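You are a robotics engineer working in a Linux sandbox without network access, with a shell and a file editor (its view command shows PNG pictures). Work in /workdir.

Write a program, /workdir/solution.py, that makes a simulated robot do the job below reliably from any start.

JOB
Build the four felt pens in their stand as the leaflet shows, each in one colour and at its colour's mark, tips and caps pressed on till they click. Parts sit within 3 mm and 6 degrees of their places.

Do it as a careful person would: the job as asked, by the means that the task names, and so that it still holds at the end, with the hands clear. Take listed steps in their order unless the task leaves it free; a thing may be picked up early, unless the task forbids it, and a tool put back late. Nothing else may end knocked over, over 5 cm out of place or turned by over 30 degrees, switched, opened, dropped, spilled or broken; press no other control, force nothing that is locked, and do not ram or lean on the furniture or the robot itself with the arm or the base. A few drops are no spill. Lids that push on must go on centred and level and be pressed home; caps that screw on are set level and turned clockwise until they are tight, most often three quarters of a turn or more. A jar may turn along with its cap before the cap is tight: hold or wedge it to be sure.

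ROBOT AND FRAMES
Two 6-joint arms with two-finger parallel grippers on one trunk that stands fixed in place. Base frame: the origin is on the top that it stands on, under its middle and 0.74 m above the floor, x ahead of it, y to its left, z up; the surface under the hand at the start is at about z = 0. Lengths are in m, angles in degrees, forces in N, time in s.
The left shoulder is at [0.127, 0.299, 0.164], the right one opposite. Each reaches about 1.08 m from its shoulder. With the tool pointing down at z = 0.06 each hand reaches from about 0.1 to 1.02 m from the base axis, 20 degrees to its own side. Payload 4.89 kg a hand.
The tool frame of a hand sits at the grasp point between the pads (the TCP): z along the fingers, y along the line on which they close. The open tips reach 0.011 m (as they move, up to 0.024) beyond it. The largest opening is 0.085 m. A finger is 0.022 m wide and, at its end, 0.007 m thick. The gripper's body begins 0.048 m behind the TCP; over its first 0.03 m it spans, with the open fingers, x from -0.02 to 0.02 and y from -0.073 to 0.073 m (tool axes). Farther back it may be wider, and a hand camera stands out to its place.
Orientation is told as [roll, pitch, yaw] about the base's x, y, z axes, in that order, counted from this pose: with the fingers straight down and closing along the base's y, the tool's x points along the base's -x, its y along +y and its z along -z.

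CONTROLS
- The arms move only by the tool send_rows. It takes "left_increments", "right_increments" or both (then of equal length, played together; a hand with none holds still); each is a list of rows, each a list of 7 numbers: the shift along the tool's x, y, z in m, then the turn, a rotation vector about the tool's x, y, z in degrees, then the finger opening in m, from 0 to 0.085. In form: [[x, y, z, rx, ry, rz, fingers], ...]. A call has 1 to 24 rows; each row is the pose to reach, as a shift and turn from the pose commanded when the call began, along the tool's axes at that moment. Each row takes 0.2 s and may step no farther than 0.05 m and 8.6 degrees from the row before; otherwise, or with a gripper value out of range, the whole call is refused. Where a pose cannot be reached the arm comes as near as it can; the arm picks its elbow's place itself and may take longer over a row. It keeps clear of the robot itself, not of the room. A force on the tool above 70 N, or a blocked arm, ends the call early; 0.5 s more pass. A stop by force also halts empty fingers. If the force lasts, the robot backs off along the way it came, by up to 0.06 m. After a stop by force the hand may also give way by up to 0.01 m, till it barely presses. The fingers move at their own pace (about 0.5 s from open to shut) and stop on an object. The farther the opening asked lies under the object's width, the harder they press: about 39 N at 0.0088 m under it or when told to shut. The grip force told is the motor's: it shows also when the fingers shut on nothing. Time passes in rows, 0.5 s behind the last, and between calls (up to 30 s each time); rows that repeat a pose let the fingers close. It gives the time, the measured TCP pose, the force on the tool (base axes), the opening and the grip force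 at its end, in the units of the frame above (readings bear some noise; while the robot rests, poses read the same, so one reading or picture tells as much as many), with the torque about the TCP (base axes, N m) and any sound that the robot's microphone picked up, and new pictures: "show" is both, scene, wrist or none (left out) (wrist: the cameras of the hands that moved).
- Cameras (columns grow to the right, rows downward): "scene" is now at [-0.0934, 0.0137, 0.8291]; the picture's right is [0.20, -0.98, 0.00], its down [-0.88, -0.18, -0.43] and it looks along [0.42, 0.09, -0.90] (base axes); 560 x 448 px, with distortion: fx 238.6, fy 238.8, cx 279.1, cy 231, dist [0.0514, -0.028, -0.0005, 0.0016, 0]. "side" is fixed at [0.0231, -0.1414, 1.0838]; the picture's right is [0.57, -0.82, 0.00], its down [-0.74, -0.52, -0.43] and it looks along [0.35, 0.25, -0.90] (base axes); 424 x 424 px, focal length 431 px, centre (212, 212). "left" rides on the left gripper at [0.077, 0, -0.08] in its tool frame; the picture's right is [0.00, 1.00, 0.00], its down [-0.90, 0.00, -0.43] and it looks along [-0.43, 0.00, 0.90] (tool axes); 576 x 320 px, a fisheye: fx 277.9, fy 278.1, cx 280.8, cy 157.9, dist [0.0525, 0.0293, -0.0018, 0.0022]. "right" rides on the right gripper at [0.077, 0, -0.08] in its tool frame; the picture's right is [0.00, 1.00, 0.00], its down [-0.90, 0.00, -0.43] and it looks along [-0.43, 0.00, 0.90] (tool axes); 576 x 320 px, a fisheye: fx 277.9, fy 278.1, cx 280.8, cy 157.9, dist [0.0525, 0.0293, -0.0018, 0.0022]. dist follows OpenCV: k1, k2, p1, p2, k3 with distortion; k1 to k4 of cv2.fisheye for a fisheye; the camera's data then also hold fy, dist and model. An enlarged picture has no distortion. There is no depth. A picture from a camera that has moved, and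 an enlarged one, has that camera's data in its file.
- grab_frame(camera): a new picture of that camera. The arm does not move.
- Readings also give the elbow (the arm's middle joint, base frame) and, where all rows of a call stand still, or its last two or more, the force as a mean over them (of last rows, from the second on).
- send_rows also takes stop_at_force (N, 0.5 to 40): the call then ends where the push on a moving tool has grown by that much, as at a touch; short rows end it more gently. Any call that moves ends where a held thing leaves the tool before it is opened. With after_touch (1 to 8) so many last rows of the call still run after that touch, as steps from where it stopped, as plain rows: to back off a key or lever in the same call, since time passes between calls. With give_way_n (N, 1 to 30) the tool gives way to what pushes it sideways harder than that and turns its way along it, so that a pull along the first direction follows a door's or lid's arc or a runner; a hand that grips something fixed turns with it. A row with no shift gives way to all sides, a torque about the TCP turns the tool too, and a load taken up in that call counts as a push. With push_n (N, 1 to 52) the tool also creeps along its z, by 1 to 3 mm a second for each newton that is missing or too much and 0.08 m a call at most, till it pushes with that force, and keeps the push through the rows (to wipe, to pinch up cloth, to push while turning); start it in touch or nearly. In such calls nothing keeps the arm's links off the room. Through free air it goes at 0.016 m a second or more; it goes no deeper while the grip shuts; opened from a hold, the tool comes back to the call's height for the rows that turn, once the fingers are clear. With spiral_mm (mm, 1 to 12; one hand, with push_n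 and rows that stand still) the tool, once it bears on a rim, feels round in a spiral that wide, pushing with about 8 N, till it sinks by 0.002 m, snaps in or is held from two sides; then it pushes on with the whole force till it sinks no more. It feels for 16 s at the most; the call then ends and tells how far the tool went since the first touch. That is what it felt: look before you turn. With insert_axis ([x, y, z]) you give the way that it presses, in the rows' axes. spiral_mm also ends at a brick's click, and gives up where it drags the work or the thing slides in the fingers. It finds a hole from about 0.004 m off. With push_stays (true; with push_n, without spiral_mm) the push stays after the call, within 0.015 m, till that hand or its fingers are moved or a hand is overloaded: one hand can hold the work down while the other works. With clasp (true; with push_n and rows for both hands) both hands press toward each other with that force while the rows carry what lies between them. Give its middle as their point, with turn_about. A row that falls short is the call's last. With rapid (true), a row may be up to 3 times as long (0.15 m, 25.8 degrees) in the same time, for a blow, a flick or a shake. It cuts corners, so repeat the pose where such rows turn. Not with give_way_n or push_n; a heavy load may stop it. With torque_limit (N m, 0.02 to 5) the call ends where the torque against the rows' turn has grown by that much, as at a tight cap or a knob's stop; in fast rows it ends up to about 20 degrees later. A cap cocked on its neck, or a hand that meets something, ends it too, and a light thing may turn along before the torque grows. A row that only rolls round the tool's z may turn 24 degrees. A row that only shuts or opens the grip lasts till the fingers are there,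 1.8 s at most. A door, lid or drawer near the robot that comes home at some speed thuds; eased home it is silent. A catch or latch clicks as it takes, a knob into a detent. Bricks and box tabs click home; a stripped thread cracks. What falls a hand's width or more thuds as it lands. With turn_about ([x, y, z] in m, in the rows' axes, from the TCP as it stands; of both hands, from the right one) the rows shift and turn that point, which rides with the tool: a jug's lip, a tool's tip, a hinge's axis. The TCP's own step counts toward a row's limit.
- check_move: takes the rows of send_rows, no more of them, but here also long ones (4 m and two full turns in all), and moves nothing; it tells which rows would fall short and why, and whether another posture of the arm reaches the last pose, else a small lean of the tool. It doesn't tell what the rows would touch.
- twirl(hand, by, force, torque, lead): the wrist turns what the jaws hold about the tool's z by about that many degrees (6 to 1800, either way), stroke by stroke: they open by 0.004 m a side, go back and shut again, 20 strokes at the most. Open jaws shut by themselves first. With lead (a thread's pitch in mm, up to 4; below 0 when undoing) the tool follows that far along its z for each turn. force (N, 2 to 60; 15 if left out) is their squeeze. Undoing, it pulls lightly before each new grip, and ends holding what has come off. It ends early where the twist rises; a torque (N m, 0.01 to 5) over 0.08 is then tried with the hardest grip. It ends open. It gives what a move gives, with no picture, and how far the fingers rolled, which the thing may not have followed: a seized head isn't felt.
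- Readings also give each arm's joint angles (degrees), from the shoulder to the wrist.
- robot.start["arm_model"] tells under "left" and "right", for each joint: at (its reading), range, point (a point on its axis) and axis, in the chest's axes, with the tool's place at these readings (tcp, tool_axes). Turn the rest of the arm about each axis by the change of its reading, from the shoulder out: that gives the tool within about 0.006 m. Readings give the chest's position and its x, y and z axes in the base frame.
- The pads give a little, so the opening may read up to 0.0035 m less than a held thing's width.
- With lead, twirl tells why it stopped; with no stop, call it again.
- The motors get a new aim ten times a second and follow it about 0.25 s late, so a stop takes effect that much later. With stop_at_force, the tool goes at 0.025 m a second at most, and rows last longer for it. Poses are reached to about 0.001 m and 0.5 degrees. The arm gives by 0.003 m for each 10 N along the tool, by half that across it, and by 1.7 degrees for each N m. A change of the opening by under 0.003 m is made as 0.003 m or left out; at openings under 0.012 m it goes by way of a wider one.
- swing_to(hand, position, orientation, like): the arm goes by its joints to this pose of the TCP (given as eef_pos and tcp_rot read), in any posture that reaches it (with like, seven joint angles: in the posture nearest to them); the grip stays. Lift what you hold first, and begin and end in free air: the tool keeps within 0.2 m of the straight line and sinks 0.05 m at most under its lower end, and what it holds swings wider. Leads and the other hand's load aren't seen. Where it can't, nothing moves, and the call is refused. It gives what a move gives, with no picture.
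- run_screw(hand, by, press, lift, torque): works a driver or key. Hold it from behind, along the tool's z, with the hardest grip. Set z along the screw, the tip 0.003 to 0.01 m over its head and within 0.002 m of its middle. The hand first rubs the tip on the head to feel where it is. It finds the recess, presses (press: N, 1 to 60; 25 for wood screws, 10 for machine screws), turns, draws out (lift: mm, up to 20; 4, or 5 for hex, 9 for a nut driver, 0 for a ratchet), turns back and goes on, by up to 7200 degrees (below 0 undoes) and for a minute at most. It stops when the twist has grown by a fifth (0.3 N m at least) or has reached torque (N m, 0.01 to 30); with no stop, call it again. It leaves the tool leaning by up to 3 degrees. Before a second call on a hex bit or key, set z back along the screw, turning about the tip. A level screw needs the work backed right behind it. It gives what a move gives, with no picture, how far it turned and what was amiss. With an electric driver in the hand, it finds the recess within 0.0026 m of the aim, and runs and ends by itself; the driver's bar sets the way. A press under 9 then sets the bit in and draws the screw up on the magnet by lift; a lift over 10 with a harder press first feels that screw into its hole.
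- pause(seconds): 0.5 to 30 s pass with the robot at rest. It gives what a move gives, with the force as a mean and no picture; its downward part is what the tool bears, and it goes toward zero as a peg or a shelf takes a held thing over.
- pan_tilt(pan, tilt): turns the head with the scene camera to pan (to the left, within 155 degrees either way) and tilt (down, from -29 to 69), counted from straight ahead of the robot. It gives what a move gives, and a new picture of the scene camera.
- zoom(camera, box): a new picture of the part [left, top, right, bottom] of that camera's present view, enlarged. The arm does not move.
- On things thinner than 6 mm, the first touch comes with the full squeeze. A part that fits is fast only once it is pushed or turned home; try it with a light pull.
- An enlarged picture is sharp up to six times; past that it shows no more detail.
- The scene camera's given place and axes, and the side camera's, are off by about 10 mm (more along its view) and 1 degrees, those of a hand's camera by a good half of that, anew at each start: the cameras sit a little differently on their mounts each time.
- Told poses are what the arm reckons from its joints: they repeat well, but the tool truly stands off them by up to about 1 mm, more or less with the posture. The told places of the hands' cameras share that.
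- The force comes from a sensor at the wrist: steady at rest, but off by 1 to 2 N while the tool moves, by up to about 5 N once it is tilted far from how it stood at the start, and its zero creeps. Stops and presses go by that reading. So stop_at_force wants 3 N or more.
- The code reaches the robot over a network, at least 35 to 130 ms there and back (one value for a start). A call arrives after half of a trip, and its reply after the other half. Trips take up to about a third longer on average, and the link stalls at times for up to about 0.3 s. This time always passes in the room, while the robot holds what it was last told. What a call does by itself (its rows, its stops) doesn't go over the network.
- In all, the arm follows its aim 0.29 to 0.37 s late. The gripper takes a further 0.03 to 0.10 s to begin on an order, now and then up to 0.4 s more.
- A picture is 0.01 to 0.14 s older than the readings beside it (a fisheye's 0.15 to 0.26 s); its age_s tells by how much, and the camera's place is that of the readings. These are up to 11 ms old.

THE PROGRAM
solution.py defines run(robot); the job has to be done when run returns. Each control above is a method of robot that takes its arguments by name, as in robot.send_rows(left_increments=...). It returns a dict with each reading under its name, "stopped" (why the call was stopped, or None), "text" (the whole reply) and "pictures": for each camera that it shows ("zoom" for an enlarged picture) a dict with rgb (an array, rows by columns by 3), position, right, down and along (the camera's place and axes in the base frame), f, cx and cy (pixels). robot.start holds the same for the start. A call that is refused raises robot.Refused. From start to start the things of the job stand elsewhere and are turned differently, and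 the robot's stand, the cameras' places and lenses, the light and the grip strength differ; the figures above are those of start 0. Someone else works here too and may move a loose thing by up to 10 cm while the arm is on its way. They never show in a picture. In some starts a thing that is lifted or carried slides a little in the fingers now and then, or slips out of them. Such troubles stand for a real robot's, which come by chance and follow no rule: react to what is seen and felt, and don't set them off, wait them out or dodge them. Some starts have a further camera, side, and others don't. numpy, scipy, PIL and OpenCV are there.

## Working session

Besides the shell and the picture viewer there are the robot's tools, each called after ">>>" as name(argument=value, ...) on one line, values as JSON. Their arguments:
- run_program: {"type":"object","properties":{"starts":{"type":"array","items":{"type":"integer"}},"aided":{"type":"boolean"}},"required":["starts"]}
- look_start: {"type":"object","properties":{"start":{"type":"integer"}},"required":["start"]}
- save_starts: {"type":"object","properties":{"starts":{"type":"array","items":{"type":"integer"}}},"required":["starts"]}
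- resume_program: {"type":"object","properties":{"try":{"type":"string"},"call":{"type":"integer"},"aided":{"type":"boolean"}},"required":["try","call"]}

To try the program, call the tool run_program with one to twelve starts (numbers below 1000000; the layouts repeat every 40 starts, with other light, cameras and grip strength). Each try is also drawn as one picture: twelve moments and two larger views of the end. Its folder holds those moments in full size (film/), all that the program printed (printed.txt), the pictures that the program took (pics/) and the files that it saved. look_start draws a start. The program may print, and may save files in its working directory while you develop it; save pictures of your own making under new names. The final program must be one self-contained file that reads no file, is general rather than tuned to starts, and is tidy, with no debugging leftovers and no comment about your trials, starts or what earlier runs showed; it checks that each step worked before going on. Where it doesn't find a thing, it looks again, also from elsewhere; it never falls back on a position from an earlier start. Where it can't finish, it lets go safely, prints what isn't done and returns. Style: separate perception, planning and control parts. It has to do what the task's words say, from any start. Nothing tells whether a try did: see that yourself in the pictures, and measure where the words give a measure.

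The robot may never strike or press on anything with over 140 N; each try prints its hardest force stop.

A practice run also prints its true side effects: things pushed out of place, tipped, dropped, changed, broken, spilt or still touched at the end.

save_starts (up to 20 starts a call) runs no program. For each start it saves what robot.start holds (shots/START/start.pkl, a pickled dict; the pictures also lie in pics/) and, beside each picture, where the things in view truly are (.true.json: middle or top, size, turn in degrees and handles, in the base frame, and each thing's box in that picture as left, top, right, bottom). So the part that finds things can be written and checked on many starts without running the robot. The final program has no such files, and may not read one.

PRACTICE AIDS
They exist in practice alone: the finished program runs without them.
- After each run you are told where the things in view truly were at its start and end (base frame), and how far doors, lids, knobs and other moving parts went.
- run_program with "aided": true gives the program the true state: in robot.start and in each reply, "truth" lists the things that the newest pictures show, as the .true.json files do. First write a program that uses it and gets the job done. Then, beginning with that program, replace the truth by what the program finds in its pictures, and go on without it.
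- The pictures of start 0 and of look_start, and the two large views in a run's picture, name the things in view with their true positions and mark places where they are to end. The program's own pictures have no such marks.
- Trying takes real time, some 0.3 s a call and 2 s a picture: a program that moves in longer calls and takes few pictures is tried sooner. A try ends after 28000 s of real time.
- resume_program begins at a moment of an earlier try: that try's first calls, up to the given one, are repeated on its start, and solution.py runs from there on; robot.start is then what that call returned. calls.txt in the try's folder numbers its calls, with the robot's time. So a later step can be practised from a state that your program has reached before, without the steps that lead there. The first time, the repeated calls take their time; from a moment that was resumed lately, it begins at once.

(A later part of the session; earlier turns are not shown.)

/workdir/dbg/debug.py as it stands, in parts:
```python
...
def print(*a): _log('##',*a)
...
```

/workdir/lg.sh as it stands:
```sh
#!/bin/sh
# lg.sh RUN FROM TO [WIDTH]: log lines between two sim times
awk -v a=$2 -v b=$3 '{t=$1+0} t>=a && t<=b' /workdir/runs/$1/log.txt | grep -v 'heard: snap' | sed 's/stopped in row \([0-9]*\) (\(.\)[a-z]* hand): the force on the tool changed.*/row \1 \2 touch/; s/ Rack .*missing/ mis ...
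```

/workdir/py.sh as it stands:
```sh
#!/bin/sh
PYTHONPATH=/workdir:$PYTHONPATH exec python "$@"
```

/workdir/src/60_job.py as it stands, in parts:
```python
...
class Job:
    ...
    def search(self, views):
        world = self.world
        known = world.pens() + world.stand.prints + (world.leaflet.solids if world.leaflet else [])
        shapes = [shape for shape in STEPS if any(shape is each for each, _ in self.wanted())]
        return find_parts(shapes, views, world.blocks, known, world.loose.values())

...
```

```bash
cd /workdir && ./lg.sh 037_start334 1299 1480 220; grep -n 'snap' runs/037_start334/log.txt | head -20; cat exp/rec.py; ./py.sh exp/rec.py 037_start334 484 526
```

```text
1299s c815 z93 DONE red tip 1
1408s c916 z117   seen blu-cap:0.89 gre-cap:0.79 bla-cap:0.77 red-cap:0.71 red-cap:0.48
1408s c916 z117   seen gre-cap:0.84 red-cap:0.78 bla-tip:0.56
1408s c916 z117 stock Stand [331.8 88.3 -0.1] 57.1 missing ['green tip']
1447s c923 z118   stop: row 8 l touch
1448s c924 z118   gap [-2.2] F [0.1 -0.4 -0.4] stand 0.70 [-0.4 0.3 0.3]
1449s c925 z118   stop: stopped in row 2 (left hand): the held thing left the tool; the commanded pose is now the measured one
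1460s c934 z118   stop: stopped in row 2 (left hand): the held thing left the tool; the commanded pose is now the measured one
1462s c935 z118   press 1 zero -0.5 0.4/0 1.3/4 1.1/9 1.1/12 1.0/17 -0.3/17 -0.3/8 -0.1/3 1.7/-1
1465s c937 z118 DONE green tip 1
140:1027s c633 z75   heard: snap
153:1118s c698 z78   heard: snap
171:1291s c809 z93   heard: snap
181:1456s c931 z118   heard: snap
217:1744s c1121 z146   heard: snap
233:1855s c1195 z154   heard: snap
249:1963s c1268 z162   heard: snap
265:2076s c1342 z170   heard: snap
import pickle,sys
st,rec=pickle.load(open(f'/workdir/runs/{sys.argv[1]}/rec.pkl','rb'))
a,b=int(sys.argv[2]),int(sys.argv[3])
for i,(n,kw,r) in enumerate(rec,1):
    if a<=i<=b:
        print(i,n,{k:(len(v),[round(x,4) for x in v[-1]]) if 'increments' in k else v for k,v in kw.items()})
        print('    ',(r if isinstance(r,str) else r['text'].replace('\n',' | '))[:int(sys.argv[4]) if len(sys.argv)>4 else 900])
484 send_rows {'right_increments': (2, [0.0011, -0.0, 0.0011, 0.0, 0.0, 0.0, 0.0])}
     t: 793.9 | left_eef_pos: [0.4402, 0.4713, 0.2998] | left_tcp_rot: [-0.4, -0.1, 28.0] | left_force: [0.0, -0.2, -0.4] | left_torque: [0.03, -0.01, 0.01] | left_grip_width: 0.0 | left_grasp_force: 27.6 | left_joint angles: [-28.3, -18.2, 0.0, 112.0, 93.9, 89.6, -0.4] | left_elbow: [-0.0531, 0.3509, 0.5678] | right_eef_pos: [0.2684, 0.0127, 0.1181] | right_tcp_rot: [0.2, -46.5, 44.4] | right_force: [0.5, 0.1, 1.6] | right_torque: [0.01, 0.03, 0.01] | right_grip_width: 0.0132 | right_grasp_force: 36.8 | right_joint angles: [50.1, 11.7, 0.0, 148.0, 206.1, 93.9, 3.9] | right_elbow: [0.1099, -0.349, 0.5802] | right joints allow a turn about the tool's z of: [170.0, -170.0] | chest position: [0.0001, -0.0001, 0.1639] | chest axes: [[1.0, 0.0, 0.0], [0.0, 1.0, 0.0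], [0.0, 0.0, 1.0]] | head pan, tilt: [7.6, 64.2]
485 send_rows {'right_increments': (2, [0.0011, 0.0001, 0.001, 0.0, 0.0, 0.0, 0.0])}
     t: 795.0 | left_eef_pos: [0.4402, 0.4713, 0.2998] | left_tcp_rot: [-0.4, -0.1, 28.0] | left_force: [0.0, -0.2, -0.3] | left_torque: [0.03, -0.01, 0.02] | left_grip_width: 0.0 | left_grasp_force: 27.3 | left_joint angles: [-28.3, -18.2, 0.0, 112.0, 93.9, 89.6, -0.4] | left_elbow: [-0.0531, 0.3509, 0.5678] | right_eef_pos: [0.2682, 0.0127, 0.1174] | right_tcp_rot: [0.2, -46.6, 44.4] | right_force: [0.6, 0.2, 3.9] | right_torque: [0.05, -0.01, -0.01] | right_grip_width: 0.0132 | right_grasp_force: 36.5 | right_joint angles: [50.1, 12.0, 0.0, 148.1, 206.6, 93.9, 3.9] | right_elbow: [0.111, -0.348, 0.5802] | right joints allow a turn about the tool's z of: [170.0, -170.0] | chest position: [0.0001, -0.0001, 0.1639] | chest axes: [[1.0, 0.0, 0.0], [0.0, 1.0, 0.0], [0.0, 0.0, 1.0]] | head pan, tilt: [7.6, 64.2]
486 send_rows {'right_increments': (2, [0.001, -0.0, 0.0011, 0.0, 0.0, 0.0, 0.0])}
     t: 796.2 | left_eef_pos: [0.4402, 0.4713, 0.2998] | left_tcp_rot: [-0.4, -0.1, 28.0] | left_force: [0.1, -0.3, -0.3] | left_torque: [0.04, 0.01, 0.02] | left_grip_width: 0.0 | left_grasp_force: 26.8 | left_joint angles: [-28.3, -18.2, 0.0, 112.0, 93.9, 89.6, -0.4] | left_elbow: [-0.0531, 0.3509, 0.5678] | right_eef_pos: [0.268, 0.0125, 0.1166] | right_tcp_rot: [0.2, -46.7, 44.4] | right_force: [0.2, 0.3, 7.0] | right_torque: [0.05, -0.06, -0.03] | right_grip_width: 0.0132 | right_grasp_force: 36.8 | right_joint angles: [50.2, 12.3, 0.0, 148.2, 207.1, 93.9, 3.9] | right_elbow: [0.1131, -0.3463, 0.5792] | right joints allow a turn about the tool's z of: [170.0, -170.0] | chest position: [0.0001, -0.0001, 0.1639] | chest axes: [[1.0, 0.0, 0.0001], [0.0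, 1.0, 0.0], [-0.0001, 0.0, 1.0]] | head pan, tilt: [7.6, 64.2]
487 send_rows {'right_increments': (2, [0.0009, -0.0, 0.0012, 0.0, 0.0, 0.0, 0.0])}
     t: 797.3 | left_eef_pos: [0.4402, 0.4713, 0.2998] | left_tcp_rot: [-0.4, -0.1, 28.0] | left_force: [0.0, -0.5, -0.3] | left_torque: [0.06, -0.01, 0.02] | left_grip_width: 0.0 | left_grasp_force: 27.3 | left_joint angles: [-28.3, -18.2, 0.0, 112.0, 93.9, 89.6, -0.4] | left_elbow: [-0.0531, 0.3509, 0.5678] | right_eef_pos: [0.2677, 0.0135, 0.1163] | right_tcp_rot: [0.2, -46.8, 44.4] | right_force: [0.4, 0.2, 7.9] | right_torque: [0.1, -0.08, -0.01] | right_grip_width: 0.0132 | right_grasp_force: 36.3 | right_joint angles: [50.3, 12.5, 0.0, 148.1, 207.4, 94.0, 4.0] | right_elbow: [0.113, -0.3451, 0.5791] | right joints allow a turn about the tool's z of: [170.0, -170.0] | chest position: [0.0001, -0.0001, 0.1639] | chest axes: [[1.0, 0.0, 0.0001], [0.0, 1.0, 0.0], [-0.0001, 0.0, 1.0]] | head pan, tilt: [7.6, 64.2]
488 send_rows {'right_increments': (2, [0.0011, -0.0005, 0.001, 0.0, 0.0, 0.0, 0.0])}
     t: 798.5 | left_eef_pos: [0.4402, 0.4713, 0.2998] | left_tcp_rot: [-0.4, -0.1, 28.0] | left_force: [0.0, -0.5, -0.4] | left_torque: [0.06, -0.02, 0.02] | left_grip_width: 0.0 | left_grasp_force: 27.5 | left_joint angles: [-28.3, -18.2, 0.0, 112.0, 93.9, 89.6, -0.4] | left_elbow: [-0.0531, 0.3509, 0.5678] | right_eef_pos: [0.2683, 0.0128, 0.116] | right_tcp_rot: [0.3, -47.0, 44.4] | right_force: [-0.1, 0.0, 9.8] | right_torque: [0.19, -0.2, -0.02] | right_grip_width: 0.0132 | right_grasp_force: 36.7 | right_joint angles: [50.1, 12.8, 0.0, 148.3, 208.0, 93.9, 3.9] | right_elbow: [0.115, -0.343, 0.578] | right joints allow a turn about the tool's z of: [170.0, -170.0] | chest position: [0.0001, -0.0001, 0.1639] | chest axes: [[1.0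, 0.0, 0.0001], [0.0, 1.0, 0.0], [-0.0001, 0.0, 1.0]] | head pan, tilt: [7.6, 64.2]
489 send_rows {'right_increments': (2, [0.0011, -0.0, 0.001, 0.0, 0.0, 0.0, 0.0])}
     t: 799.7 | left_eef_pos: [0.4402, 0.4713, 0.2998] | left_tcp_rot: [-0.4, -0.1, 28.0] | left_force: [0.0, -0.5, -0.3] | left_torque: [0.07, -0.01, 0.02] | left_grip_width: 0.0 | left_grasp_force: 27.3 | left_joint angles: [-28.3, -18.2, 0.0, 112.0, 93.9, 89.6, -0.4] | left_elbow: [-0.0531, 0.3509, 0.5678] | right_eef_pos: [0.2684, 0.0128, 0.1149] | right_tcp_rot: [0.3, -47.2, 44.4] | right_force: [0.1, 0.7, 12.9] | right_torque: [0.13, -0.18, -0.06] | right_grip_width: 0.0132 | right_grasp_force: 36.5 | right_joint angles: [50.2, 13.2, 0.0, 148.4, 208.6, 93.9, 3.9] | right_elbow: [0.1171, -0.341, 0.5781] | right joints allow a turn about the tool's z of: [170.0, -170.0] | chest position: [0.0001, -0.0001, 0.1639] | chest axes: [[1.0, 0.0, 0.0001], [0.0, 1.0, 0.0], [-0.0001, 0.0, 1.0]] | head pan, tilt: [7.6, 64.2]
490 send_rows {'right_increments': (2, [0.0011, 0.0, 0.001, 0.0, 0.0, 0.0, 0.0])}
     t: 800.9 | left_eef_pos: [0.4402, 0.4713, 0.2998] | left_tcp_rot: [-0.4, -0.1, 28.0] | left_force: [0.2, -0.3, -0.2] | left_torque: [0.03, 0.02, 0.02] | left_grip_width: 0.0 | left_grasp_force: 27.6 | left_joint angles: [-28.3, -18.2, 0.0, 112.0, 93.9, 89.6, -0.4] | left_elbow: [-0.0531, 0.3509, 0.5678] | right_eef_pos: [0.2684, 0.0128, 0.1146] | right_tcp_rot: [0.3, -47.3, 44.4] | right_force: [0.3, 0.2, 14.8] | right_torque: [0.2, -0.18, -0.01] | right_grip_width: 0.0132 | right_grasp_force: 36.5 | right_joint angles: [50.2, 13.4, 0.0, 148.4, 209.0, 94.0, 3.9] | right_elbow: [0.1181, -0.34, 0.5779] | right joints allow a turn about the tool's z of: [170.0, -170.0] | chest position: [0.0001, -0.0001, 0.1639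] | chest axes: [[1.0, 0.0, 0.0001], [0.0, 1.0, 0.0], [-0.0001, 0.0, 1.0]] | head pan, tilt: [7.6, 64.2]
491 send_rows {'right_increments': (2, [0.0011, 0.0, 0.001, 0.0, 0.0, 0.0, 0.0])}
     t: 802.0 | left_eef_pos: [0.4402, 0.4713, 0.2998] | left_tcp_rot: [-0.4, -0.1, 28.0] | left_force: [0.3, -0.4, -0.4] | left_torque: [0.05, 0.03, 0.02] | left_grip_width: 0.0 | left_grasp_force: 27.4 | left_joint angles: [-28.3, -18.2, 0.0, 112.0, 93.9, 89.6, -0.4] | left_elbow: [-0.0531, 0.3509, 0.5678] | right_eef_pos: [0.2685, 0.0129, 0.1139] | right_tcp_rot: [0.3, -47.5, 44.4] | right_force: [0.4, 0.2, 16.6] | right_torque: [0.24, -0.24, -0.02] | right_grip_width: 0.0132 | right_grasp_force: 36.9 | right_joint angles: [50.2, 13.7, 0.0, 148.5, 209.5, 94.0, 3.9] | right_elbow: [0.1191, -0.338, 0.5769] | right joints allow a turn about the tool's z of: [170.0, -170.0] | chest position: [0.0001, -0.0001, 0.1639] | chest axes: [[1.0, 0.0, 0.0002], [0.0, 1.0, 0.0], [-0.0002, 0.0, 1.0]] | head pan, tilt: [7.6, 64.2]
492 send_rows {'right_increments': (2, [0.0012, 0.0, 0.001, 0.0, 0.0, 0.0, 0.0])}
     t: 803.1 | left_eef_pos: [0.4402, 0.4713, 0.2999] | left_tcp_rot: [-0.4, -0.1, 28.0] | left_force: [0.1, -0.3, -0.4] | left_torque: [0.04, 0.01, 0.02] | left_grip_width: 0.0 | left_grasp_force: 26.4 | left_joint angles: [-28.3, -18.2, 0.0, 112.0, 93.9, 89.6, -0.4] | left_elbow: [-0.0531, 0.3509, 0.5678] | right_eef_pos: [0.2685, 0.013, 0.1135] | right_tcp_rot: [0.3, -47.7, 44.4] | right_force: [-0.1, 0.3, 19.1] | right_torque: [0.23, -0.28, -0.06] | right_grip_width: 0.0132 | right_grasp_force: 37.6 | right_joint angles: [50.2, 13.9, 0.0, 148.5, 209.9, 94.0, 3.9] | right_elbow: [0.12, -0.3369, 0.577] | right joints allow a turn about the tool's z of: [170.0, -170.0] | chest position: [0.0001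, -0.0001, 0.1639] | chest axes: [[1.0, 0.0, 0.0002], [0.0, 1.0, 0.0], [-0.0002, 0.0, 1.0]] | head pan, tilt: [7.6, 64.2]
493 send_rows {'right_increments': (2, [0.0012, -0.0, 0.0009, 0.0, 0.0, 0.0, 0.0])}
     t: 804.3 | left_eef_pos: [0.4402, 0.4713, 0.2999] | left_tcp_rot: [-0.4, -0.1, 28.0] | left_force: [0.3, -0.2, -0.4] | left_torque: [0.03, 0.03, 0.02] | left_grip_width: 0.0 | left_grasp_force: 26.9 | left_joint angles: [-28.3, -18.2, 0.0, 112.0, 93.9, 89.6, -0.4] | left_elbow: [-0.0531, 0.3509, 0.5678] | right_eef_pos: [0.2685, 0.0124, 0.1129] | right_tcp_rot: [0.3, -47.8, 44.4] | right_force: [-0.2, 0.5, 22.4] | right_torque: [0.32, -0.35, -0.07] | right_grip_width: 0.0132 | right_grasp_force: 36.2 | right_joint angles: [50.1, 14.2, 0.0, 148.7, 210.6, 93.9, 3.8] | right_elbow: [0.1211, -0.3359, 0.5762] | right joints allow a turn about the tool's z of: [170.0, -170.0] | chest position: [0.0001, -0.0001, 0.1639] | chest axes: [[1.0, 0.0, 0.0002], [0.0, 1.0, 0.0], [-0.0002, 0.0, 1.0]] | head pan, tilt: [7.6, 64.2]
494 send_rows {'right_increments': (2, [0.001, 0.0002, 0.0011, 0.0, 0.0, 0.0, 0.0])}
     t: 805.4 | left_eef_pos: [0.4402, 0.4713, 0.2999] | left_tcp_rot: [-0.4, -0.1, 28.0] | left_force: [0.0, -0.5, -0.2] | left_torque: [0.06, -0.01, 0.02] | left_grip_width: 0.0 | left_grasp_force: 27.4 | left_joint angles: [-28.3, -18.2, 0.0, 112.0, 93.9, 89.6, -0.4] | left_elbow: [-0.0531, 0.3509, 0.5678] | right_eef_pos: [0.2685, 0.0127, 0.1118] | right_tcp_rot: [0.3, -47.8, 44.4] | right_force: [0.1, 0.5, 22.5] | right_torque: [0.25, -0.29, -0.05] | right_grip_width: 0.0132 | right_grasp_force: 36.9 | right_joint angles: [50.1, 14.5, 0.0, 148.7, 210.9, 94.0, 3.9] | right_elbow: [0.1228, -0.3338, 0.5763] | right joints allow a turn about the tool's z of: [170.0, -170.0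] | chest position: [0.0001, -0.0001, 0.1639] | chest axes: [[1.0, 0.0, 0.0002], [0.0, 1.0, 0.0], [-0.0002, 0.0, 1.0]] | head pan, tilt: [7.6, 64.2]
495 send_rows {'right_increments': (2, [0.0011, 0.0001, 0.001, 0.0, 0.0, 0.0, 0.0])}
     t: 806.6 | left_eef_pos: [0.4402, 0.4713, 0.2999] | left_tcp_rot: [-0.4, -0.1, 28.0] | left_force: [-0.1, -0.3, -0.4] | left_torque: [0.03, -0.03, 0.02] | left_grip_width: 0.0 | left_grasp_force: 27.6 | left_joint angles: [-28.3, -18.2, 0.0, 112.0, 93.9, 89.6, -0.4] | left_elbow: [-0.0531, 0.3509, 0.5678] | right_eef_pos: [0.2682, 0.0126, 0.1101] | right_tcp_rot: [0.4, -47.9, 44.3] | right_force: [0.1, 0.3, 23.2] | right_torque: [0.3, -0.3, -0.04] | right_grip_width: 0.0132 | right_grasp_force: 36.5 | right_joint angles: [50.1, 15.0, 0.0, 148.8, 211.6, 94.0, 3.9] | right_elbow: [0.1249, -0.3309, 0.575] | right joints allow a turn about the tool's z of: [170.0, -170.0] | chest position: [0.0001, -0.0001, 0.1639] | chest axes: [[1.0, 0.0, 0.0002], [0.0, 1.0, 0.0], [-0.0002, 0.0, 1.0]] | head pan, tilt: [7.6, 64.2]
496 send_rows {'right_increments': (2, [0.001, 0.0, 0.0011, 0.0, 0.0, 0.0, 0.0])}
     t: 807.7 | left_eef_pos: [0.4402, 0.4713, 0.2999] | left_tcp_rot: [-0.4, -0.1, 28.0] | left_force: [0.2, -0.5, -0.2] | left_torque: [0.07, 0.02, 0.02] | left_grip_width: 0.0 | left_grasp_force: 27.1 | left_joint angles: [-28.3, -18.2, 0.0, 112.0, 93.9, 89.6, -0.4] | left_elbow: [-0.0531, 0.3509, 0.5678] | right_eef_pos: [0.2683, 0.0128, 0.1092] | right_tcp_rot: [0.3, -48.0, 44.3] | right_force: [-0.1, 0.1, 24.3] | right_torque: [0.33, -0.34, -0.04] | right_grip_width: 0.0132 | right_grasp_force: 36.3 | right_joint angles: [50.2, 15.3, 0.0, 148.8, 212.0, 94.0, 3.9] | right_elbow: [0.1271, -0.3291, 0.5739] | right joints allow a turn about the tool's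 z of: [170.0, -170.0] | chest position: [0.0001, -0.0001, 0.1639] | chest axes: [[1.0, 0.0, 0.0002], [0.0, 1.0, 0.0], [-0.0002, 0.0, 1.0]] | head pan, tilt: [7.6, 64.2]
497 send_rows {'right_increments': (2, [-0.0029, 0.0, -0.0028, 0.0, 0.0, 0.0, 0.0])}
     t: 808.9 | left_eef_pos: [0.4402, 0.4713, 0.2998] | left_tcp_rot: [-0.4, -0.1, 28.0] | left_force: [-0.1, -0.3, -0.4] | left_torque: [0.04, -0.03, 0.02] | left_grip_width: 0.0 | left_grasp_force: 27.1 | left_joint angles: [-28.3, -18.2, 0.0, 112.0, 93.9, 89.6, -0.4] | left_elbow: [-0.0531, 0.3509, 0.5678] | right_eef_pos: [0.2681, 0.0126, 0.1083] | right_tcp_rot: [0.3, -47.2, 44.4] | right_force: [0.1, 0.5, 13.4] | right_torque: [0.18, -0.21, -0.05] | right_grip_width: 0.0132 | right_grasp_force: 36.3 | right_joint angles: [50.2, 14.7, 0.0, 148.6, 210.5, 94.0, 3.9] | right_elbow: [0.124, -0.3322, 0.5748] | right joints allow a turn about the tool's z of: [170.0, -170.0] | chest position: [0.0001, -0.0001, 0.1639] | chest axes: [[1.0, 0.0, 0.0001], [0.0, 1.0, 0.0], [-0.0001, 0.0, 1.0]] | head pan, tilt: [7.6, 64.2]
498 send_rows {'right_increments': (2, [-0.003, 0.0, -0.0027, 0.0, 0.0, 0.0, 0.0])}
     t: 810.0 | left_eef_pos: [0.4402, 0.4713, 0.2998] | left_tcp_rot: [-0.4, -0.1, 28.0] | left_force: [0.2, -0.6, -0.3] | left_torque: [0.08, 0.02, 0.02] | left_grip_width: 0.0 | left_grasp_force: 27.3 | left_joint angles: [-28.3, -18.2, 0.0, 112.0, 93.9, 89.6, -0.4] | left_elbow: [-0.0531, 0.3509, 0.5678] | right_eef_pos: [0.2679, 0.0124, 0.1087] | right_tcp_rot: [0.2, -46.7, 44.4] | right_force: [0.2, 0.2, 4.3] | right_torque: [0.13, -0.11, -0.03] | right_grip_width: 0.0132 | right_grasp_force: 37.0 | right_joint angles: [50.1, 14.1, 0.0, 148.4, 209.1, 93.9, 3.9] | right_elbow: [0.1209, -0.336, 0.5759] | right joints allow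 a turn about the tool's z of: [170.0, -170.0] | chest position: [0.0001, -0.0001, 0.1639] | chest axes: [[1.0, 0.0, 0.0001], [0.0, 1.0, 0.0], [-0.0001, 0.0, 1.0]] | head pan, tilt: [7.6, 64.2]
< truncated lines 56-79 >
...89, 0.5858] | right joints allow a turn about the tool's z of: [170.0, -170.0] | chest position: [0.0001, -0.0001, 0.1639] | chest axes: [[1.0, 0.0, 0.0], [0.0, 1.0, 0.0], [0.0, 0.0, 1.0]] | head pan, tilt: [7.6, 64.2] | stopped in row 6 (right hand): the force on the tool changed by as much as was asked;
511 pause {'seconds': 0.5}
     t: 827.9 | left_eef_pos: [0.4403, 0.4713, 0.2998] | left_tcp_rot: [-0.4, -0.1, 28.0] | left_force: [0.2, -0.3, -0.3] | left_mean force: [0.06, -0.27, -0.32] | left_torque: [0.04, 0.02, 0.02] | left_grip_width: 0.0 | left_grasp_force: 27.8 | left_joint angles: [-28.3, -18.2, 0.0, 112.0, 93.9, 89.6, -0.4] | left_elbow: [-0.0531, 0.3509, 0.5678] | right_eef_pos: [0.2829, 0.0276, 0.1353] | right_tcp_rot: [0.0, -0.2, 44.7] | right_force: [0.7, 0.5, 0.1] | right_mean force: [0.44, 0.4, -0.05] | right_torque: [-0.09, 0.1, 0.01] | right_grip_width: 0.0087 | right_grasp_force: 2.0 | right_joint angles: [48.0, 6.7, 0.0, 115.6, 122.4, 90.0, 3.2] | right_elbow: [0.088, -0.3789, 0.5858] | chest position: [0.0001, -0.0001, 0.1639] | chest axes: [[1.0, 0.0, 0.0], [0.0, 1.0, 0.0], [0.0, 0.0, 1.0]] | head pan, tilt: [7.6, 64.2]
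512 send_rows {'right_increments': (2, [0.0, 0.0, 0.0015, 0.0, 0.0, 0.0, 0.009])}
     t: 829.1 | left_eef_pos: [0.4403, 0.4713, 0.2998] | left_tcp_rot: [-0.4, -0.1, 28.0] | left_force: [-0.1, -0.3, -0.4] | left_torque: [0.04, -0.02, 0.02] | left_grip_width: 0.0 | left_grasp_force: 27.3 | left_joint angles: [-28.3, -18.2, 0.0, 112.0, 93.9, 89.6, -0.4] | left_elbow: [-0.0531, 0.3509, 0.5678] | right_eef_pos: [0.2823, 0.0277, 0.1352] | right_tcp_rot: [0.0, -0.2, 44.8] | right_force: [0.3, 0.7, 2.9] | right_torque: [-0.12, 0.08, 0.0] | right_grip_width: 0.0087 | right_grasp_force: 1.2 | right_joint angles: [48.1, 6.6, 0.0, 115.6, 122.5, 90.0, 3.3] | right_elbow: [0.088, -0.3789, 0.5858] | right joints allow a turn about the tool's z of: [170.0, -170.0] | chest position: [0.0001, -0.0001, 0.1639] | chest axes: [[1.0, 0.0, 0.0], [0.0, 1.0, 0.0], [0.0, 0.0, 1.0]] | head pan, tilt: [7.6, 64.2]
513 send_rows {'right_increments': (2, [-0.0002, -0.0002, 0.0015, 0.0, 0.0, 0.0, 0.009])}
     t: 830.2 | left_eef_pos: [0.4402, 0.4713, 0.2998] | left_tcp_rot: [-0.4, -0.1, 28.0] | left_force: [0.0, -0.1, -0.4] | left_torque: [0.01, -0.02, 0.03] | left_grip_width: 0.0 | left_grasp_force: 28.1 | left_joint angles: [-28.3, -18.2, 0.0, 112.0, 93.9, 89.6, -0.4] | left_elbow: [-0.0531, 0.3509, 0.5678] | right_eef_pos: [0.2827, 0.0279, 0.1346] | right_tcp_rot: [0.0, -0.3, 44.8] | right_force: [0.5, 0.3, 6.5] | right_torque: [-0.08, 0.1, 0.03] | right_grip_width: 0.0093 | right_grasp_force: 2.8 | right_joint angles: [48.0, 6.7, 0.0, 115.7, 122.6, 90.0, 3.3] | right_elbow: [0.088, -0.3782, 0.5859] | right joints allow a turn about the tool's z of: [170.0, -170.0] | chest position: [0.0001, -0.0001, 0.1639] | chest axes: [[1.0, 0.0, 0.0001], [0.0, 1.0, 0.0], [-0.0001, 0.0, 1.0]] | head pan, tilt: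 [7.6, 64.2]
514 send_rows {'right_increments': (2, [0.0, -0.0002, 0.0015, 0.0, 0.0, 0.0, 0.009])}
     t: 831.4 | left_eef_pos: [0.4402, 0.4713, 0.2998] | left_tcp_rot: [-0.4, -0.1, 28.0] | left_force: [0.2, -0.3, -0.2] | left_torque: [0.05, 0.01, 0.02] | left_grip_width: 0.0 | left_grasp_force: 27.2 | left_joint angles: [-28.3, -18.2, 0.0, 112.0, 93.9, 89.6, -0.4] | left_elbow: [-0.0531, 0.3509, 0.5678] | right_eef_pos: [0.2831, 0.0284, 0.1341] | right_tcp_rot: [0.0, -0.3, 44.7] | right_force: [0.3, 0.2, 8.7] | right_torque: [-0.11, 0.1, 0.03] | right_grip_width: 0.0096 | right_grasp_force: 3.4 | right_joint angles: [48.0, 6.8, 0.0, 115.6, 122.8, 90.0, 3.3] | right_elbow: [0.0887, -0.3779, 0.586] | right joints allow a turn about the tool's z of: [170.0, -170.0] | chest position: [0.0001, -0.0001, 0.1639] | chest axes: [[1.0, 0.0, 0.0001], [0.0, 1.0, 0.0], [-0.0001, 0.0, 1.0]] | head pan, tilt: [7.6, 64.2]
515 send_rows {'right_increments': (2, [0.0004, -0.0002, 0.0015, 0.0, 0.0, 0.0, 0.009])}
     t: 832.5 | left_eef_pos: [0.4402, 0.4713, 0.2998] | left_tcp_rot: [-0.4, -0.1, 28.0] | left_force: [0.2, -0.3, -0.3] | left_torque: [0.03, 0.02, 0.03] | left_grip_width: 0.0 | left_grasp_force: 27.1 | left_joint angles: [-28.3, -18.2, 0.0, 112.0, 93.9, 89.6, -0.4] | left_elbow: [-0.0531, 0.3509, 0.5678] | right_eef_pos: [0.2828, 0.0279, 0.1338] | right_tcp_rot: [0.0, -0.4, 44.8] | right_force: [0.8, 0.3, 11.3] | right_torque: [-0.1, 0.15, 0.02] | right_grip_width: 0.0099 | right_grasp_force: 4.7 | right_joint angles: [48.0, 6.8, 0.0, 115.8, 122.9, 90.0, 3.3] | right_elbow: [0.088, -0.378, 0.5861] | right joints allow a turn about the tool's z of: [170.0, -170.0] | chest position: [0.0001, -0.0001, 0.1639] | chest axes: [[1.0, 0.0, 0.0001], [0.0, 1.0, 0.0], [-0.0001, 0.0, 1.0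]] | head pan, tilt: [7.6, 64.2]
516 send_rows {'right_increments': (2, [0.0001, -0.0001, 0.0015, 0.0, 0.0, 0.0, 0.009])}
     t: 833.7 | left_eef_pos: [0.4402, 0.4713, 0.2998] | left_tcp_rot: [-0.4, -0.1, 28.0] | left_force: [0.1, -0.2, -0.3] | left_torque: [0.02, 0.0, 0.02] | left_grip_width: 0.0 | left_grasp_force: 27.6 | left_joint angles: [-28.3, -18.2, 0.0, 112.0, 93.9, 89.6, -0.4] | left_elbow: [-0.0531, 0.3509, 0.5678] | right_eef_pos: [0.2833, 0.0275, 0.1332] | right_tcp_rot: [0.0, -0.4, 44.8] | right_force: [0.1, 0.1, 14.0] | right_torque: [-0.1, 0.1, 0.02] | right_grip_width: 0.0105 | right_grasp_force: 5.9 | right_joint angles: [47.9, 6.8, 0.0, 115.9, 123.1, 90.0, 3.2] | right_elbow: [0.0891, -0.3782, 0.5858] | right joints allow a turn about the tool's z of: [170.0, -170.0] | chest position: [0.0001, -0.0001, 0.1639] | chest axes: [[1.0, 0.0, 0.0001], [0.0, 1.0, 0.0], [-0.0001, 0.0, 1.0]] | head pan, tilt: [7.6, 64.2]
517 send_rows {'right_increments': (2, [0.0001, 0.0002, 0.0015, 0.0, 0.0, 0.0, 0.009])}
     t: 834.8 | left_eef_pos: [0.4402, 0.4713, 0.2998] | left_tcp_rot: [-0.4, -0.1, 28.0] | left_force: [0.1, -0.3, -0.3] | left_torque: [0.04, 0.0, 0.02] | left_grip_width: 0.0 | left_grasp_force: 27.8 | left_joint angles: [-28.3, -18.2, 0.0, 112.0, 93.9, 89.6, -0.4] | left_elbow: [-0.0531, 0.3509, 0.5678] | right_eef_pos: [0.2833, 0.0273, 0.133] | right_tcp_rot: [0.0, -0.4, 44.8] | right_force: [0.2, 0.4, 14.4] | right_torque: [-0.13, 0.08, 0.01] | right_grip_width: 0.0105 | right_grasp_force: 5.9 | right_joint angles: [47.9, 6.8, 0.0, 115.9, 123.2, 90.0, 3.2] | right_elbow: [0.0878, -0.3782, 0.5859] | right joints allow a turn about the tool's z of: [170.0, -170.0] | chest position: [0.0001, -0.0001, 0.1639] | chest axes: [[1.0, 0.0, 0.0001], [0.0, 1.0, 0.0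], [-0.0001, 0.0, 1.0]] | head pan, tilt: [7.6, 64.2]
518 send_rows {'right_increments': (2, [0.0, 0.0002, 0.0015, 0.0, 0.0, 0.0, 0.009])}
     t: 836.7 | left_eef_pos: [0.4402, 0.4713, 0.2998] | left_tcp_rot: [-0.4, -0.1, 28.0] | left_force: [0.1, -0.1, -0.3] | left_torque: [0.01, 0.0, 0.03] | left_grip_width: 0.0 | left_grasp_force: 26.8 | left_joint angles: [-28.3, -18.2, 0.0, 112.0, 93.9, 89.6, -0.4] | left_elbow: [-0.0531, 0.3509, 0.5678] | right_eef_pos: [0.2834, 0.028, 0.1312] | right_tcp_rot: [0.3, -0.4, 44.8] | right_force: [-0.3, 0.1, 16.9] | right_torque: [-0.07, 0.01, 0.01] | right_grip_width: 0.0108 | right_grasp_force: 19.2 | right_joint angles: [47.8, 7.0, 0.0, 116.0, 123.4, 89.7, 3.0] | right_elbow: [0.0891, -0.3769, 0.5859] | right joints allow a turn about the tool's z of: [170.0, -170.0] | chest position: [0.0001, -0.0001, 0.1639] | chest axes: [[1.0, 0.0, 0.0002], [0.0, 1.0, 0.0], [-0.0002, 0.0, 1.0]] | head pan, tilt: [7.6, 64.2]
519 send_rows {'right_increments': (2, [0.0003, 0.0, -0.004, 0.0, 0.0, 0.0, 0.009])}
     t: 837.8 | left_eef_pos: [0.4402, 0.4713, 0.2998] | left_tcp_rot: [-0.4, -0.1, 28.0] | left_force: [0.1, -0.2, -0.3] | left_torque: [0.02, -0.01, 0.02] | left_grip_width: 0.0 | left_grasp_force: 27.5 | left_joint angles: [-28.3, -18.2, 0.0, 112.0, 93.9, 89.6, -0.4] | left_elbow: [-0.0531, 0.3509, 0.5678] | right_eef_pos: [0.282, 0.0273, 0.1314] | right_tcp_rot: [0.3, -0.3, 44.8] | right_force: [0.9, 0.0, 8.5] | right_torque: [-0.03, 0.11, 0.01] | right_grip_width: 0.0108 | right_grasp_force: 20.3 | right_joint angles: [47.9, 6.8, 0.0, 116.1, 123.2, 89.7, 3.1] | right_elbow: [0.0889, -0.3782, 0.5861] | right joints allow a turn about the tool's z of: [170.0, -170.0] | chest position: [0.0001, -0.0001, 0.1639] | chest axes: [[1.0, 0.0, 0.0001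], [0.0, 1.0, 0.0], [-0.0001, 0.0, 1.0]] | head pan, tilt: [7.6, 64.2]
520 send_rows {'right_increments': (2, [-0.0004, -0.0002, -0.0026, 0.0, 0.0, 0.0, 0.009])}
     t: 839.7 | left_eef_pos: [0.4402, 0.4713, 0.2998] | left_tcp_rot: [-0.4, -0.1, 28.0] | left_force: [0.2, -0.3, -0.5] | left_torque: [0.04, 0.01, 0.03] | left_grip_width: 0.0 | left_grasp_force: 27.2 | left_joint angles: [-28.3, -18.2, 0.0, 112.0, 93.9, 89.6, -0.4] | left_elbow: [-0.0531, 0.3509, 0.5678] | right_eef_pos: [0.2822, 0.0269, 0.1313] | right_tcp_rot: [0.1, 0.1, 44.8] | right_force: [0.2, 0.8, 1.2] | right_torque: [-0.12, 0.05, 0.01] | right_grip_width: 0.0111 | right_grasp_force: 14.1 | right_joint angles: [47.9, 6.9, 0.0, 115.8, 122.7, 89.9, 3.2] | right_elbow: [0.089, -0.3773, 0.586] | right joints allow a turn about the tool's z of: [170.0, -170.0] | chest position: [0.0001, -0.0001, 0.1639] | chest axes: [[1.0, 0.0, 0.0], [0.0, 1.0, 0.0], [0.0, 0.0, 1.0]] | head pan, tilt: [7.6, 64.2] | stopped in row 2 (right hand): the held thing left the tool; the commanded pose is now 
521 pause {'seconds': 0.5}
     t: 840.7 | left_eef_pos: [0.4403, 0.4713, 0.2998] | left_tcp_rot: [-0.4, -0.1, 28.0] | left_force: [0.1, -0.5, -0.2] | left_mean force: [0.06, -0.35, -0.29] | left_torque: [0.07, 0.0, 0.02] | left_grip_width: 0.0 | left_grasp_force: 27.2 | left_joint angles: [-28.3, -18.2, 0.0, 112.0, 93.9, 89.6, -0.4] | left_elbow: [-0.0531, 0.3509, 0.5678] | right_eef_pos: [0.2826, 0.0263, 0.1309] | right_tcp_rot: [0.1, 0.0, 44.8] | right_force: [0.2, 0.6, 0.9] | right_mean force: [0.37, 0.37, 2.91] | right_torque: [-0.13, 0.05, 0.01] | right_grip_width: 0.0117 | right_grasp_force: 6.8 | right_joint angles: [47.8, 6.9, 0.0, 116.0, 123.0, 89.9, 3.1] | right_elbow: [0.089, -0.3773, 0.586] | chest position: [0.0001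, -0.0001, 0.1639] | chest axes: [[1.0, 0.0, 0.0], [0.0, 1.0, 0.0], [0.0, 0.0, 1.0]] | head pan, tilt: [7.6, 64.2]
522 send_rows {'right_increments': (2, [-0.0005, 0.0002, -0.0005, 0.0, 0.0, 0.0, 0.009])}
     t: 842.2 | left_eef_pos: [0.4402, 0.4713, 0.2998] | left_tcp_rot: [-0.4, -0.1, 28.0] | left_force: [0.0, -0.4, -0.1] | left_torque: [0.06, -0.01, 0.03] | left_grip_width: 0.0 | left_grasp_force: 27.3 | left_joint angles: [-28.3, -18.2, 0.0, 112.0, 93.9, 89.6, -0.4] | left_elbow: [-0.0531, 0.3509, 0.5678] | right_eef_pos: [0.2825, 0.0274, 0.1317] | right_tcp_rot: [0.2, -0.1, 44.8] | right_force: [0.4, 0.1, 0.2] | right_torque: [-0.04, 0.08, 0.01] | right_grip_width: 0.0132 | right_grasp_force: 0.2 | right_joint angles: [47.9, 7.0, 0.0, 115.8, 122.9, 89.9, 3.1] | right_elbow: [0.089, -0.3773, 0.586] | right joints allow a turn about the tool's z of: [170.0, -170.0] | chest position: [0.0001, -0.0001, 0.1639] | chest axes: [[1.0, 0.0, 0.0], [0.0, 1.0, 0.0], [0.0, 0.0, 1.0]] | head pan, tilt: [7.6, 64.2] | stopped in row 2 (right hand): the held thing left the tool; the commanded pose is now
523 pause {'seconds': 0.5}
     t: 843.2 | left_eef_pos: [0.4403, 0.4713, 0.2997] | left_tcp_rot: [-0.4, -0.1, 28.0] | left_force: [0.2, -0.3, -0.2] | left_mean force: [0.07, -0.32, -0.29] | left_torque: [0.03, 0.01, 0.03] | left_grip_width: 0.0 | left_grasp_force: 27.0 | left_joint angles: [-28.3, -18.2, 0.0, 112.0, 93.9, 89.6, -0.4] | left_elbow: [-0.0531, 0.3509, 0.5678] | right_eef_pos: [0.2828, 0.0276, 0.1312] | right_tcp_rot: [0.2, -0.1, 44.8] | right_force: [0.3, 0.1, -0.3] | right_mean force: [0.18, 0.11, 2.38] | right_torque: [-0.02, 0.05, 0.01] | right_grip_width: 0.0132 | right_grasp_force: 0.0 | right_joint angles: [47.9, 7.0, 0.0, 115.8, 123.0, 89.8, 3.1] | right_elbow: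 [0.0899, -0.3769, 0.5861] | chest position: [0.0001, -0.0001, 0.1639] | chest axes: [[1.0, 0.0, 0.0], [0.0, 1.0, 0.0], [0.0, 0.0, 1.0]] | head pan, tilt: [7.6, 64.2]
524 send_rows {'right_increments': (2, [0.0, 0.0, 0.0, 0.0, 0.0, 0.0, 0.0234])}
     t: 844.6 | left_eef_pos: [0.4402, 0.4713, 0.2998] | left_tcp_rot: [-0.4, -0.1, 28.0] | left_force: [-0.1, -0.3, -0.3] | left_mean force: [0.07, -0.32, -0.29] | left_torque: [0.04, -0.02, 0.02] | left_grip_width: 0.0 | left_grasp_force: 27.3 | left_joint angles: [-28.3, -18.2, 0.0, 112.0, 93.9, 89.6, -0.4] | left_elbow: [-0.0531, 0.3509, 0.5678] | right_eef_pos: [0.2828, 0.0276, 0.1314] | right_tcp_rot: [0.2, -0.1, 44.8] | right_force: [0.5, 0.2, 0.0] | right_mean force: [0.21, 0.16, 0.25] | right_torque: [-0.02, 0.08, 0.01] | right_grip_width: 0.0231 | right_grasp_force: 0.1 | right_joint angles: [47.9, 7.0, 0.0, 115.8, 123.0, 89.8, 3.1] | right_elbow: [0.0899, -0.3769, 0.5861] | right joints allow a turn about the tool's z of: [170.0, -170.0] | chest position: [0.0001, -0.0001, 0.1639] | chest axes: [[1.0, 0.0, 0.0], [0.0, 1.0, 0.0], [0.0, 0.0, 1.0]] | head pan, tilt: [7.6, 64.2]
525 send_rows {'right_increments': (6, [-0.0001, 0.0001, -0.04, 0.0, 0.0, 0.0, 0.0234])}
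     t: 846.5 | left_eef_pos: [0.4403, 0.4713, 0.2998] | left_tcp_rot: [-0.4, -0.1, 28.0] | left_force: [0.0, -0.3, -0.3] | left_torque: [0.05, -0.01, 0.02] | left_grip_width: 0.0 | left_grasp_force: 27.8 | left_joint angles: [-28.3, -18.2, 0.0, 112.0, 93.9, 89.6, -0.4] | left_elbow: [-0.0531, 0.3509, 0.5678] | right_eef_pos: [0.2825, 0.0279, 0.1718] | right_tcp_rot: [0.2, -0.1, 44.8] | right_force: [0.5, 0.5, -0.5] | right_torque: [-0.08, 0.08, 0.0] | right_grip_width: 0.0231 | right_grasp_force: 0.1 | right_joint angles: [47.9, 4.0, 0.0, 112.4, 116.6, 89.8, 3.1] | right_elbow: [0.0749, -0.3928, 0.588] | right joints allow a turn about the tool's z of: [170.0, -170.0] | chest position: [0.0001, -0.0001, 0.1639] | chest axes: [[1.0, 0.0, 0.0], [0.0, 1.0, 0.0], [0.0, 0.0, 1.0]] | head pan, tilt: [7.6, 64.2]
526 pause {'seconds': 0.5}
     t: 847.6 | left_eef_pos: [0.4402, 0.4713, 0.2998] | left_tcp_rot: [-0.4, -0.1, 28.0] | left_force: [0.2, -0.3, -0.4] | left_mean force: [0.07, -0.31, -0.3] | left_torque: [0.04, 0.02, 0.02] | left_grip_width: 0.0 | left_grasp_force: 27.6 | left_joint angles: [-28.3, -18.2, 0.0, 112.0, 93.9, 89.6, -0.4] | left_elbow: [-0.0531, 0.3509, 0.5678] | right_eef_pos: [0.2825, 0.0278, 0.1718] | right_tcp_rot: [0.2, -0.1, 44.8] | right_force: [0.3, 0.3, -0.6] | right_mean force: [0.24, 0.55, -0.49] | right_torque: [-0.05, 0.05, 0.0] | right_grip_width: 0.0231 | right_grasp_force: 0.1 | right_joint angles: [47.9, 4.0, 0.0, 112.4, 116.6, 89.8, 3.1] | right_elbow: [0.0749, -0.3928, 0.588] | chest position: [0.0001, -0.0001, 0.1639] | chest axes: [[1.0, 0.0, 0.0], [0.0, 1.0, 0.0], [0.0, 0.0, 1.0]] | head pan, tilt: [7.6, 64.2]
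```

```bash
cd /workdir && cat > exp/k6.py <<'E'
import glob,re,pickle,numpy as np
first=[];cone=[];caps=[]
for f in sorted(glob.glob('runs/0[23]*/log.txt')):
    if f[5:8]<'023': continue
    L=open(f).read().split('\n')
    for i,l in enumerate(L):
        m=re.search(r'press (\d) zero (\S+) (.*)',l)
        if not m: continue
        P=np.array([x.split('/') for x in m[3].split()],float);mx=P[:,1].max()-float(m[2]);nxt=' '.join(L[i+1:i+4])
        if ' insert ' in L[i+1]:
            if 'True' in L[i+1]: first.append((int(m[1])>0,mx))
        elif re.search(r'(DONE \w+ tip|tip is missing|tip did not go home)',nxt):
            g=[x for x in L[max(0,i-7):i] if ' gap ' in x][-1]
            cone.append((f[5:-8],l.split()[1],m[1],re.search(r'gap (\S+)',g)[1],round(mx),m[3]))
        else: caps.append((int(m[1])>0,mx))
F=np.array(first,float);print('first',len(F),'snapped',F[:,0].sum(),'force when snapped',np.percentile(F[F[:,0]>0,1],[0,10,50,90,100]),'else',np.percentile(F[F[:,0]==0,1],[0,10,50,90,100]))
C=np.array(caps,float);print('caps',len(C),C[:,0].sum(),np.percentile(C[:,1],[0,10,50,90,100]))
print(len(cone),'cone; failed',sum(c[2]=='0' for c in cone))
for c in cone: print(*c[:5],c[5][:110] if c[2]=='0' or c[4]>=24 else '')
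E
./py.sh exp/k6.py
```

```text
first 308 snapped 275.0 force when snapped [ 9.5  12.4  18.5  24.06 26.9 ] else [16.8  18.62 24.5  25.5  25.7 ]
caps 304 304.0 [10.1  14.   19.25 25.1  29.5 ]
33 cone; failed 1
023_start24 c592 1 [1.9] 27 5.7/2 5.7/5 5.1/8 4.6/11 4.0/13 3.5/16 3.3/19 3.3/21 3.2/26 -0.4/20 -0.3/12 0.2/3 -0.1/0 1.3/1
023_start24 c733 1 [1.9] 26 5.4/2 5.2/6 4.6/8 4.0/10 3.5/13 3.1/15 3.0/18 3.0/20 2.9/25 -0.5/20 -0.4/11 -0.1/2 -0.7/1 2.2/5 1.7/1
023_start26 c602 1 [10.3] 25 14.1/3 13.3/7 13.3/8 12.0/9 12.3/15 12.2/17 12.1/21 8.3/17 7.8/18 7.4/21 6.9/23 6.2/25 2.5/21 2.7/12 2.9/5 3.0
023_start28 c417 1 [-0.6] 17 
024_start20 c521 1 [1.1] 22 
024_start20 c580 1 [0.5] 19 
024_start24 c415 1 [1.5] 27 5.3/5 5.0/7 4.3/9 3.8/11 3.5/16 3.5/19 3.6/21 3.5/26 -0.0/20 -0.0/12 -0.9/1 1.1/3 -0.1/-1 0.8/-0 2.6/0 2.6/1 3
024_start24 c560 1 [1.6] 26 5.4/2 5.3/5 4.8/8 4.2/11 3.6/11 3.6/17 3.5/18 3.2/23 3.2/26 0.0/22 0.1/12 0.8/6 -0.1/-0
024_start8 c486 1 [2.0] 22 
025_start24 c419 1 [1.8] 27 3.7/2 3.6/5 3.5/7 3.5/11 3.4/14 3.3/18 3.3/21 3.2/26 -0.4/20 -0.3/12 -0.1/3 -0.3/-0 0.1/2 0.8/0 0.8/-0 1.7/-1
025_start24 c557 1 [2.0] 24 5.8/2 5.8/5 5.0/8 4.2/10 3.7/13 3.5/16 3.0/19 2.8/22 2.8/24 -0.6/20 -0.5/10 -0.2/4 1.1/-0
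025_start45 c461 1 [1.8] 19 
025_start45 c723 1 [1.3] 25 5.1/4 4.8/8 4.7/9 3.9/12 3.2/14 2.6/16 2.6/19 2.4/24 2.4/26 -1.1/22 -1.0/14 -0.7/5 0.1/2 -0.5/1
026_start41 c2094 1 [1.4] 23 
026_start56 c2348 1 [2.0] 21 
027_start47 c586 1 [2.0] 23 
027_start98 c455 1 [2.5] 24 6.4/3 6.0/7 5.7/9 5.4/12 4.7/14 4.4/17 4.2/19 4.2/22 3.6/24 -0.1/19 0.2/9 0.3/5 0.7/1 0.7/0
029_start103 c448 1 [-0.6] 17 
029_start103 c666 1 [1.6] 25 5.5/3 5.4/5 4.8/8 4.4/10 3.9/13 3.9/16 3.5/17 3.4/22 3.4/24 0.2/22 0.3/13 0.7/4 1.0/1 1.0/0 1.1/0 2.1/0 2.1/0 
029_start90 c682 1 [2.0] 24 5.9/3 5.5/7 5.0/10 4.8/11 3.9/14 3.5/15 3.3/20 3.2/22 3.2/24 -0.1/22 -0.0/13 0.2/4 0.6/2 0.7/1
030_start128 c453 1 [1.4] 25 5.3/2 5.0/4 4.2/7 3.9/9 3.0/13 2.7/14 2.3/17 2.2/22 2.1/24 -0.9/19 -0.8/10 -0.9/3 -0.4/3 -0.6/-1
030_start135 c631 1 [1.3] 40 4.5/3 4.5/6 4.4/8 4.3/12 4.3/14 4.1/19 4.1/21 4.0/24 3.8/28 3.7/31 3.7/33 3.1/36 3.1/40 -0.9/35 -0.8/25 -0.7/1
030_start135 c1019 1 [1.9] 30 5.5/2 5.4/5 4.7/8 4.1/11 3.6/12 3.5/17 3.4/19 3.2/22 2.9/26 2.7/29 -0.7/23 -0.6/15 -0.3/5 0.2/1 0.2/1 1.3/1 1.
030_start137 c705 1 [1.8] 24 5.7/3 5.3/6 4.9/9 4.3/11 3.9/14 3.4/16 2.8/17 2.7/21 2.7/24 -0.6/21 -0.5/12 1.7/4 2.2/3 3.1/3 3.5/2 3.5/2 3.9/
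031_start186 c656 1 [1.3] 25 5.1/2 4.9/4 4.2/8 3.8/10 3.3/13 2.6/15 2.6/17 2.5/22 2.4/24 -0.8/21 -0.6/12 -0.5/3 -0.2/1 -0.2/1 0.0/0 0.7/1
033_start204 c426 1 [0.8] 25 4.6/5 4.5/8 4.1/10 3.7/12 3.5/14 3.4/20 3.3/22 3.2/25 -0.4/22 -0.2/11 -1.6/2 -0.2/2
033_start251 c515 1 [2.4] 26 6.3/3 5.7/7 5.2/10 5.2/10 4.4/14 4.0/15 3.9/20 3.9/22 3.5/26 0.3/21 0.2/13 0.8/4 4.1/2 2.3/0
033_start251 c589 1 [2.4] 24 6.3/0 6.0/5 5.6/6 4.8/9 4.4/12 4.0/14 3.2/18 3.2/20 3.1/22 -0.0/20 0.1/12 0.5/3 1.7/1
033_start257 c489 1 [1.4] 24 5.3/3 5.1/5 4.3/9 3.8/10 3.3/14 3.1/14 2.4/16 2.3/21 2.3/24 -1.1/21 -1.0/11 -0.5/4 -0.5/0 0.8/2
037_start331 c615 1 [2.0] 18 
037_start334 c523 0 [0.0] 17 3.9/3 3.3/6 2.8/9 2.5/11 1.9/14 1.7/14 -0.1/17 0.1/8 0.0/1 0.4/0
037_start334 c703 1 [0.7] 22 
037_start334 c935 1 [-2.2] 18 
```

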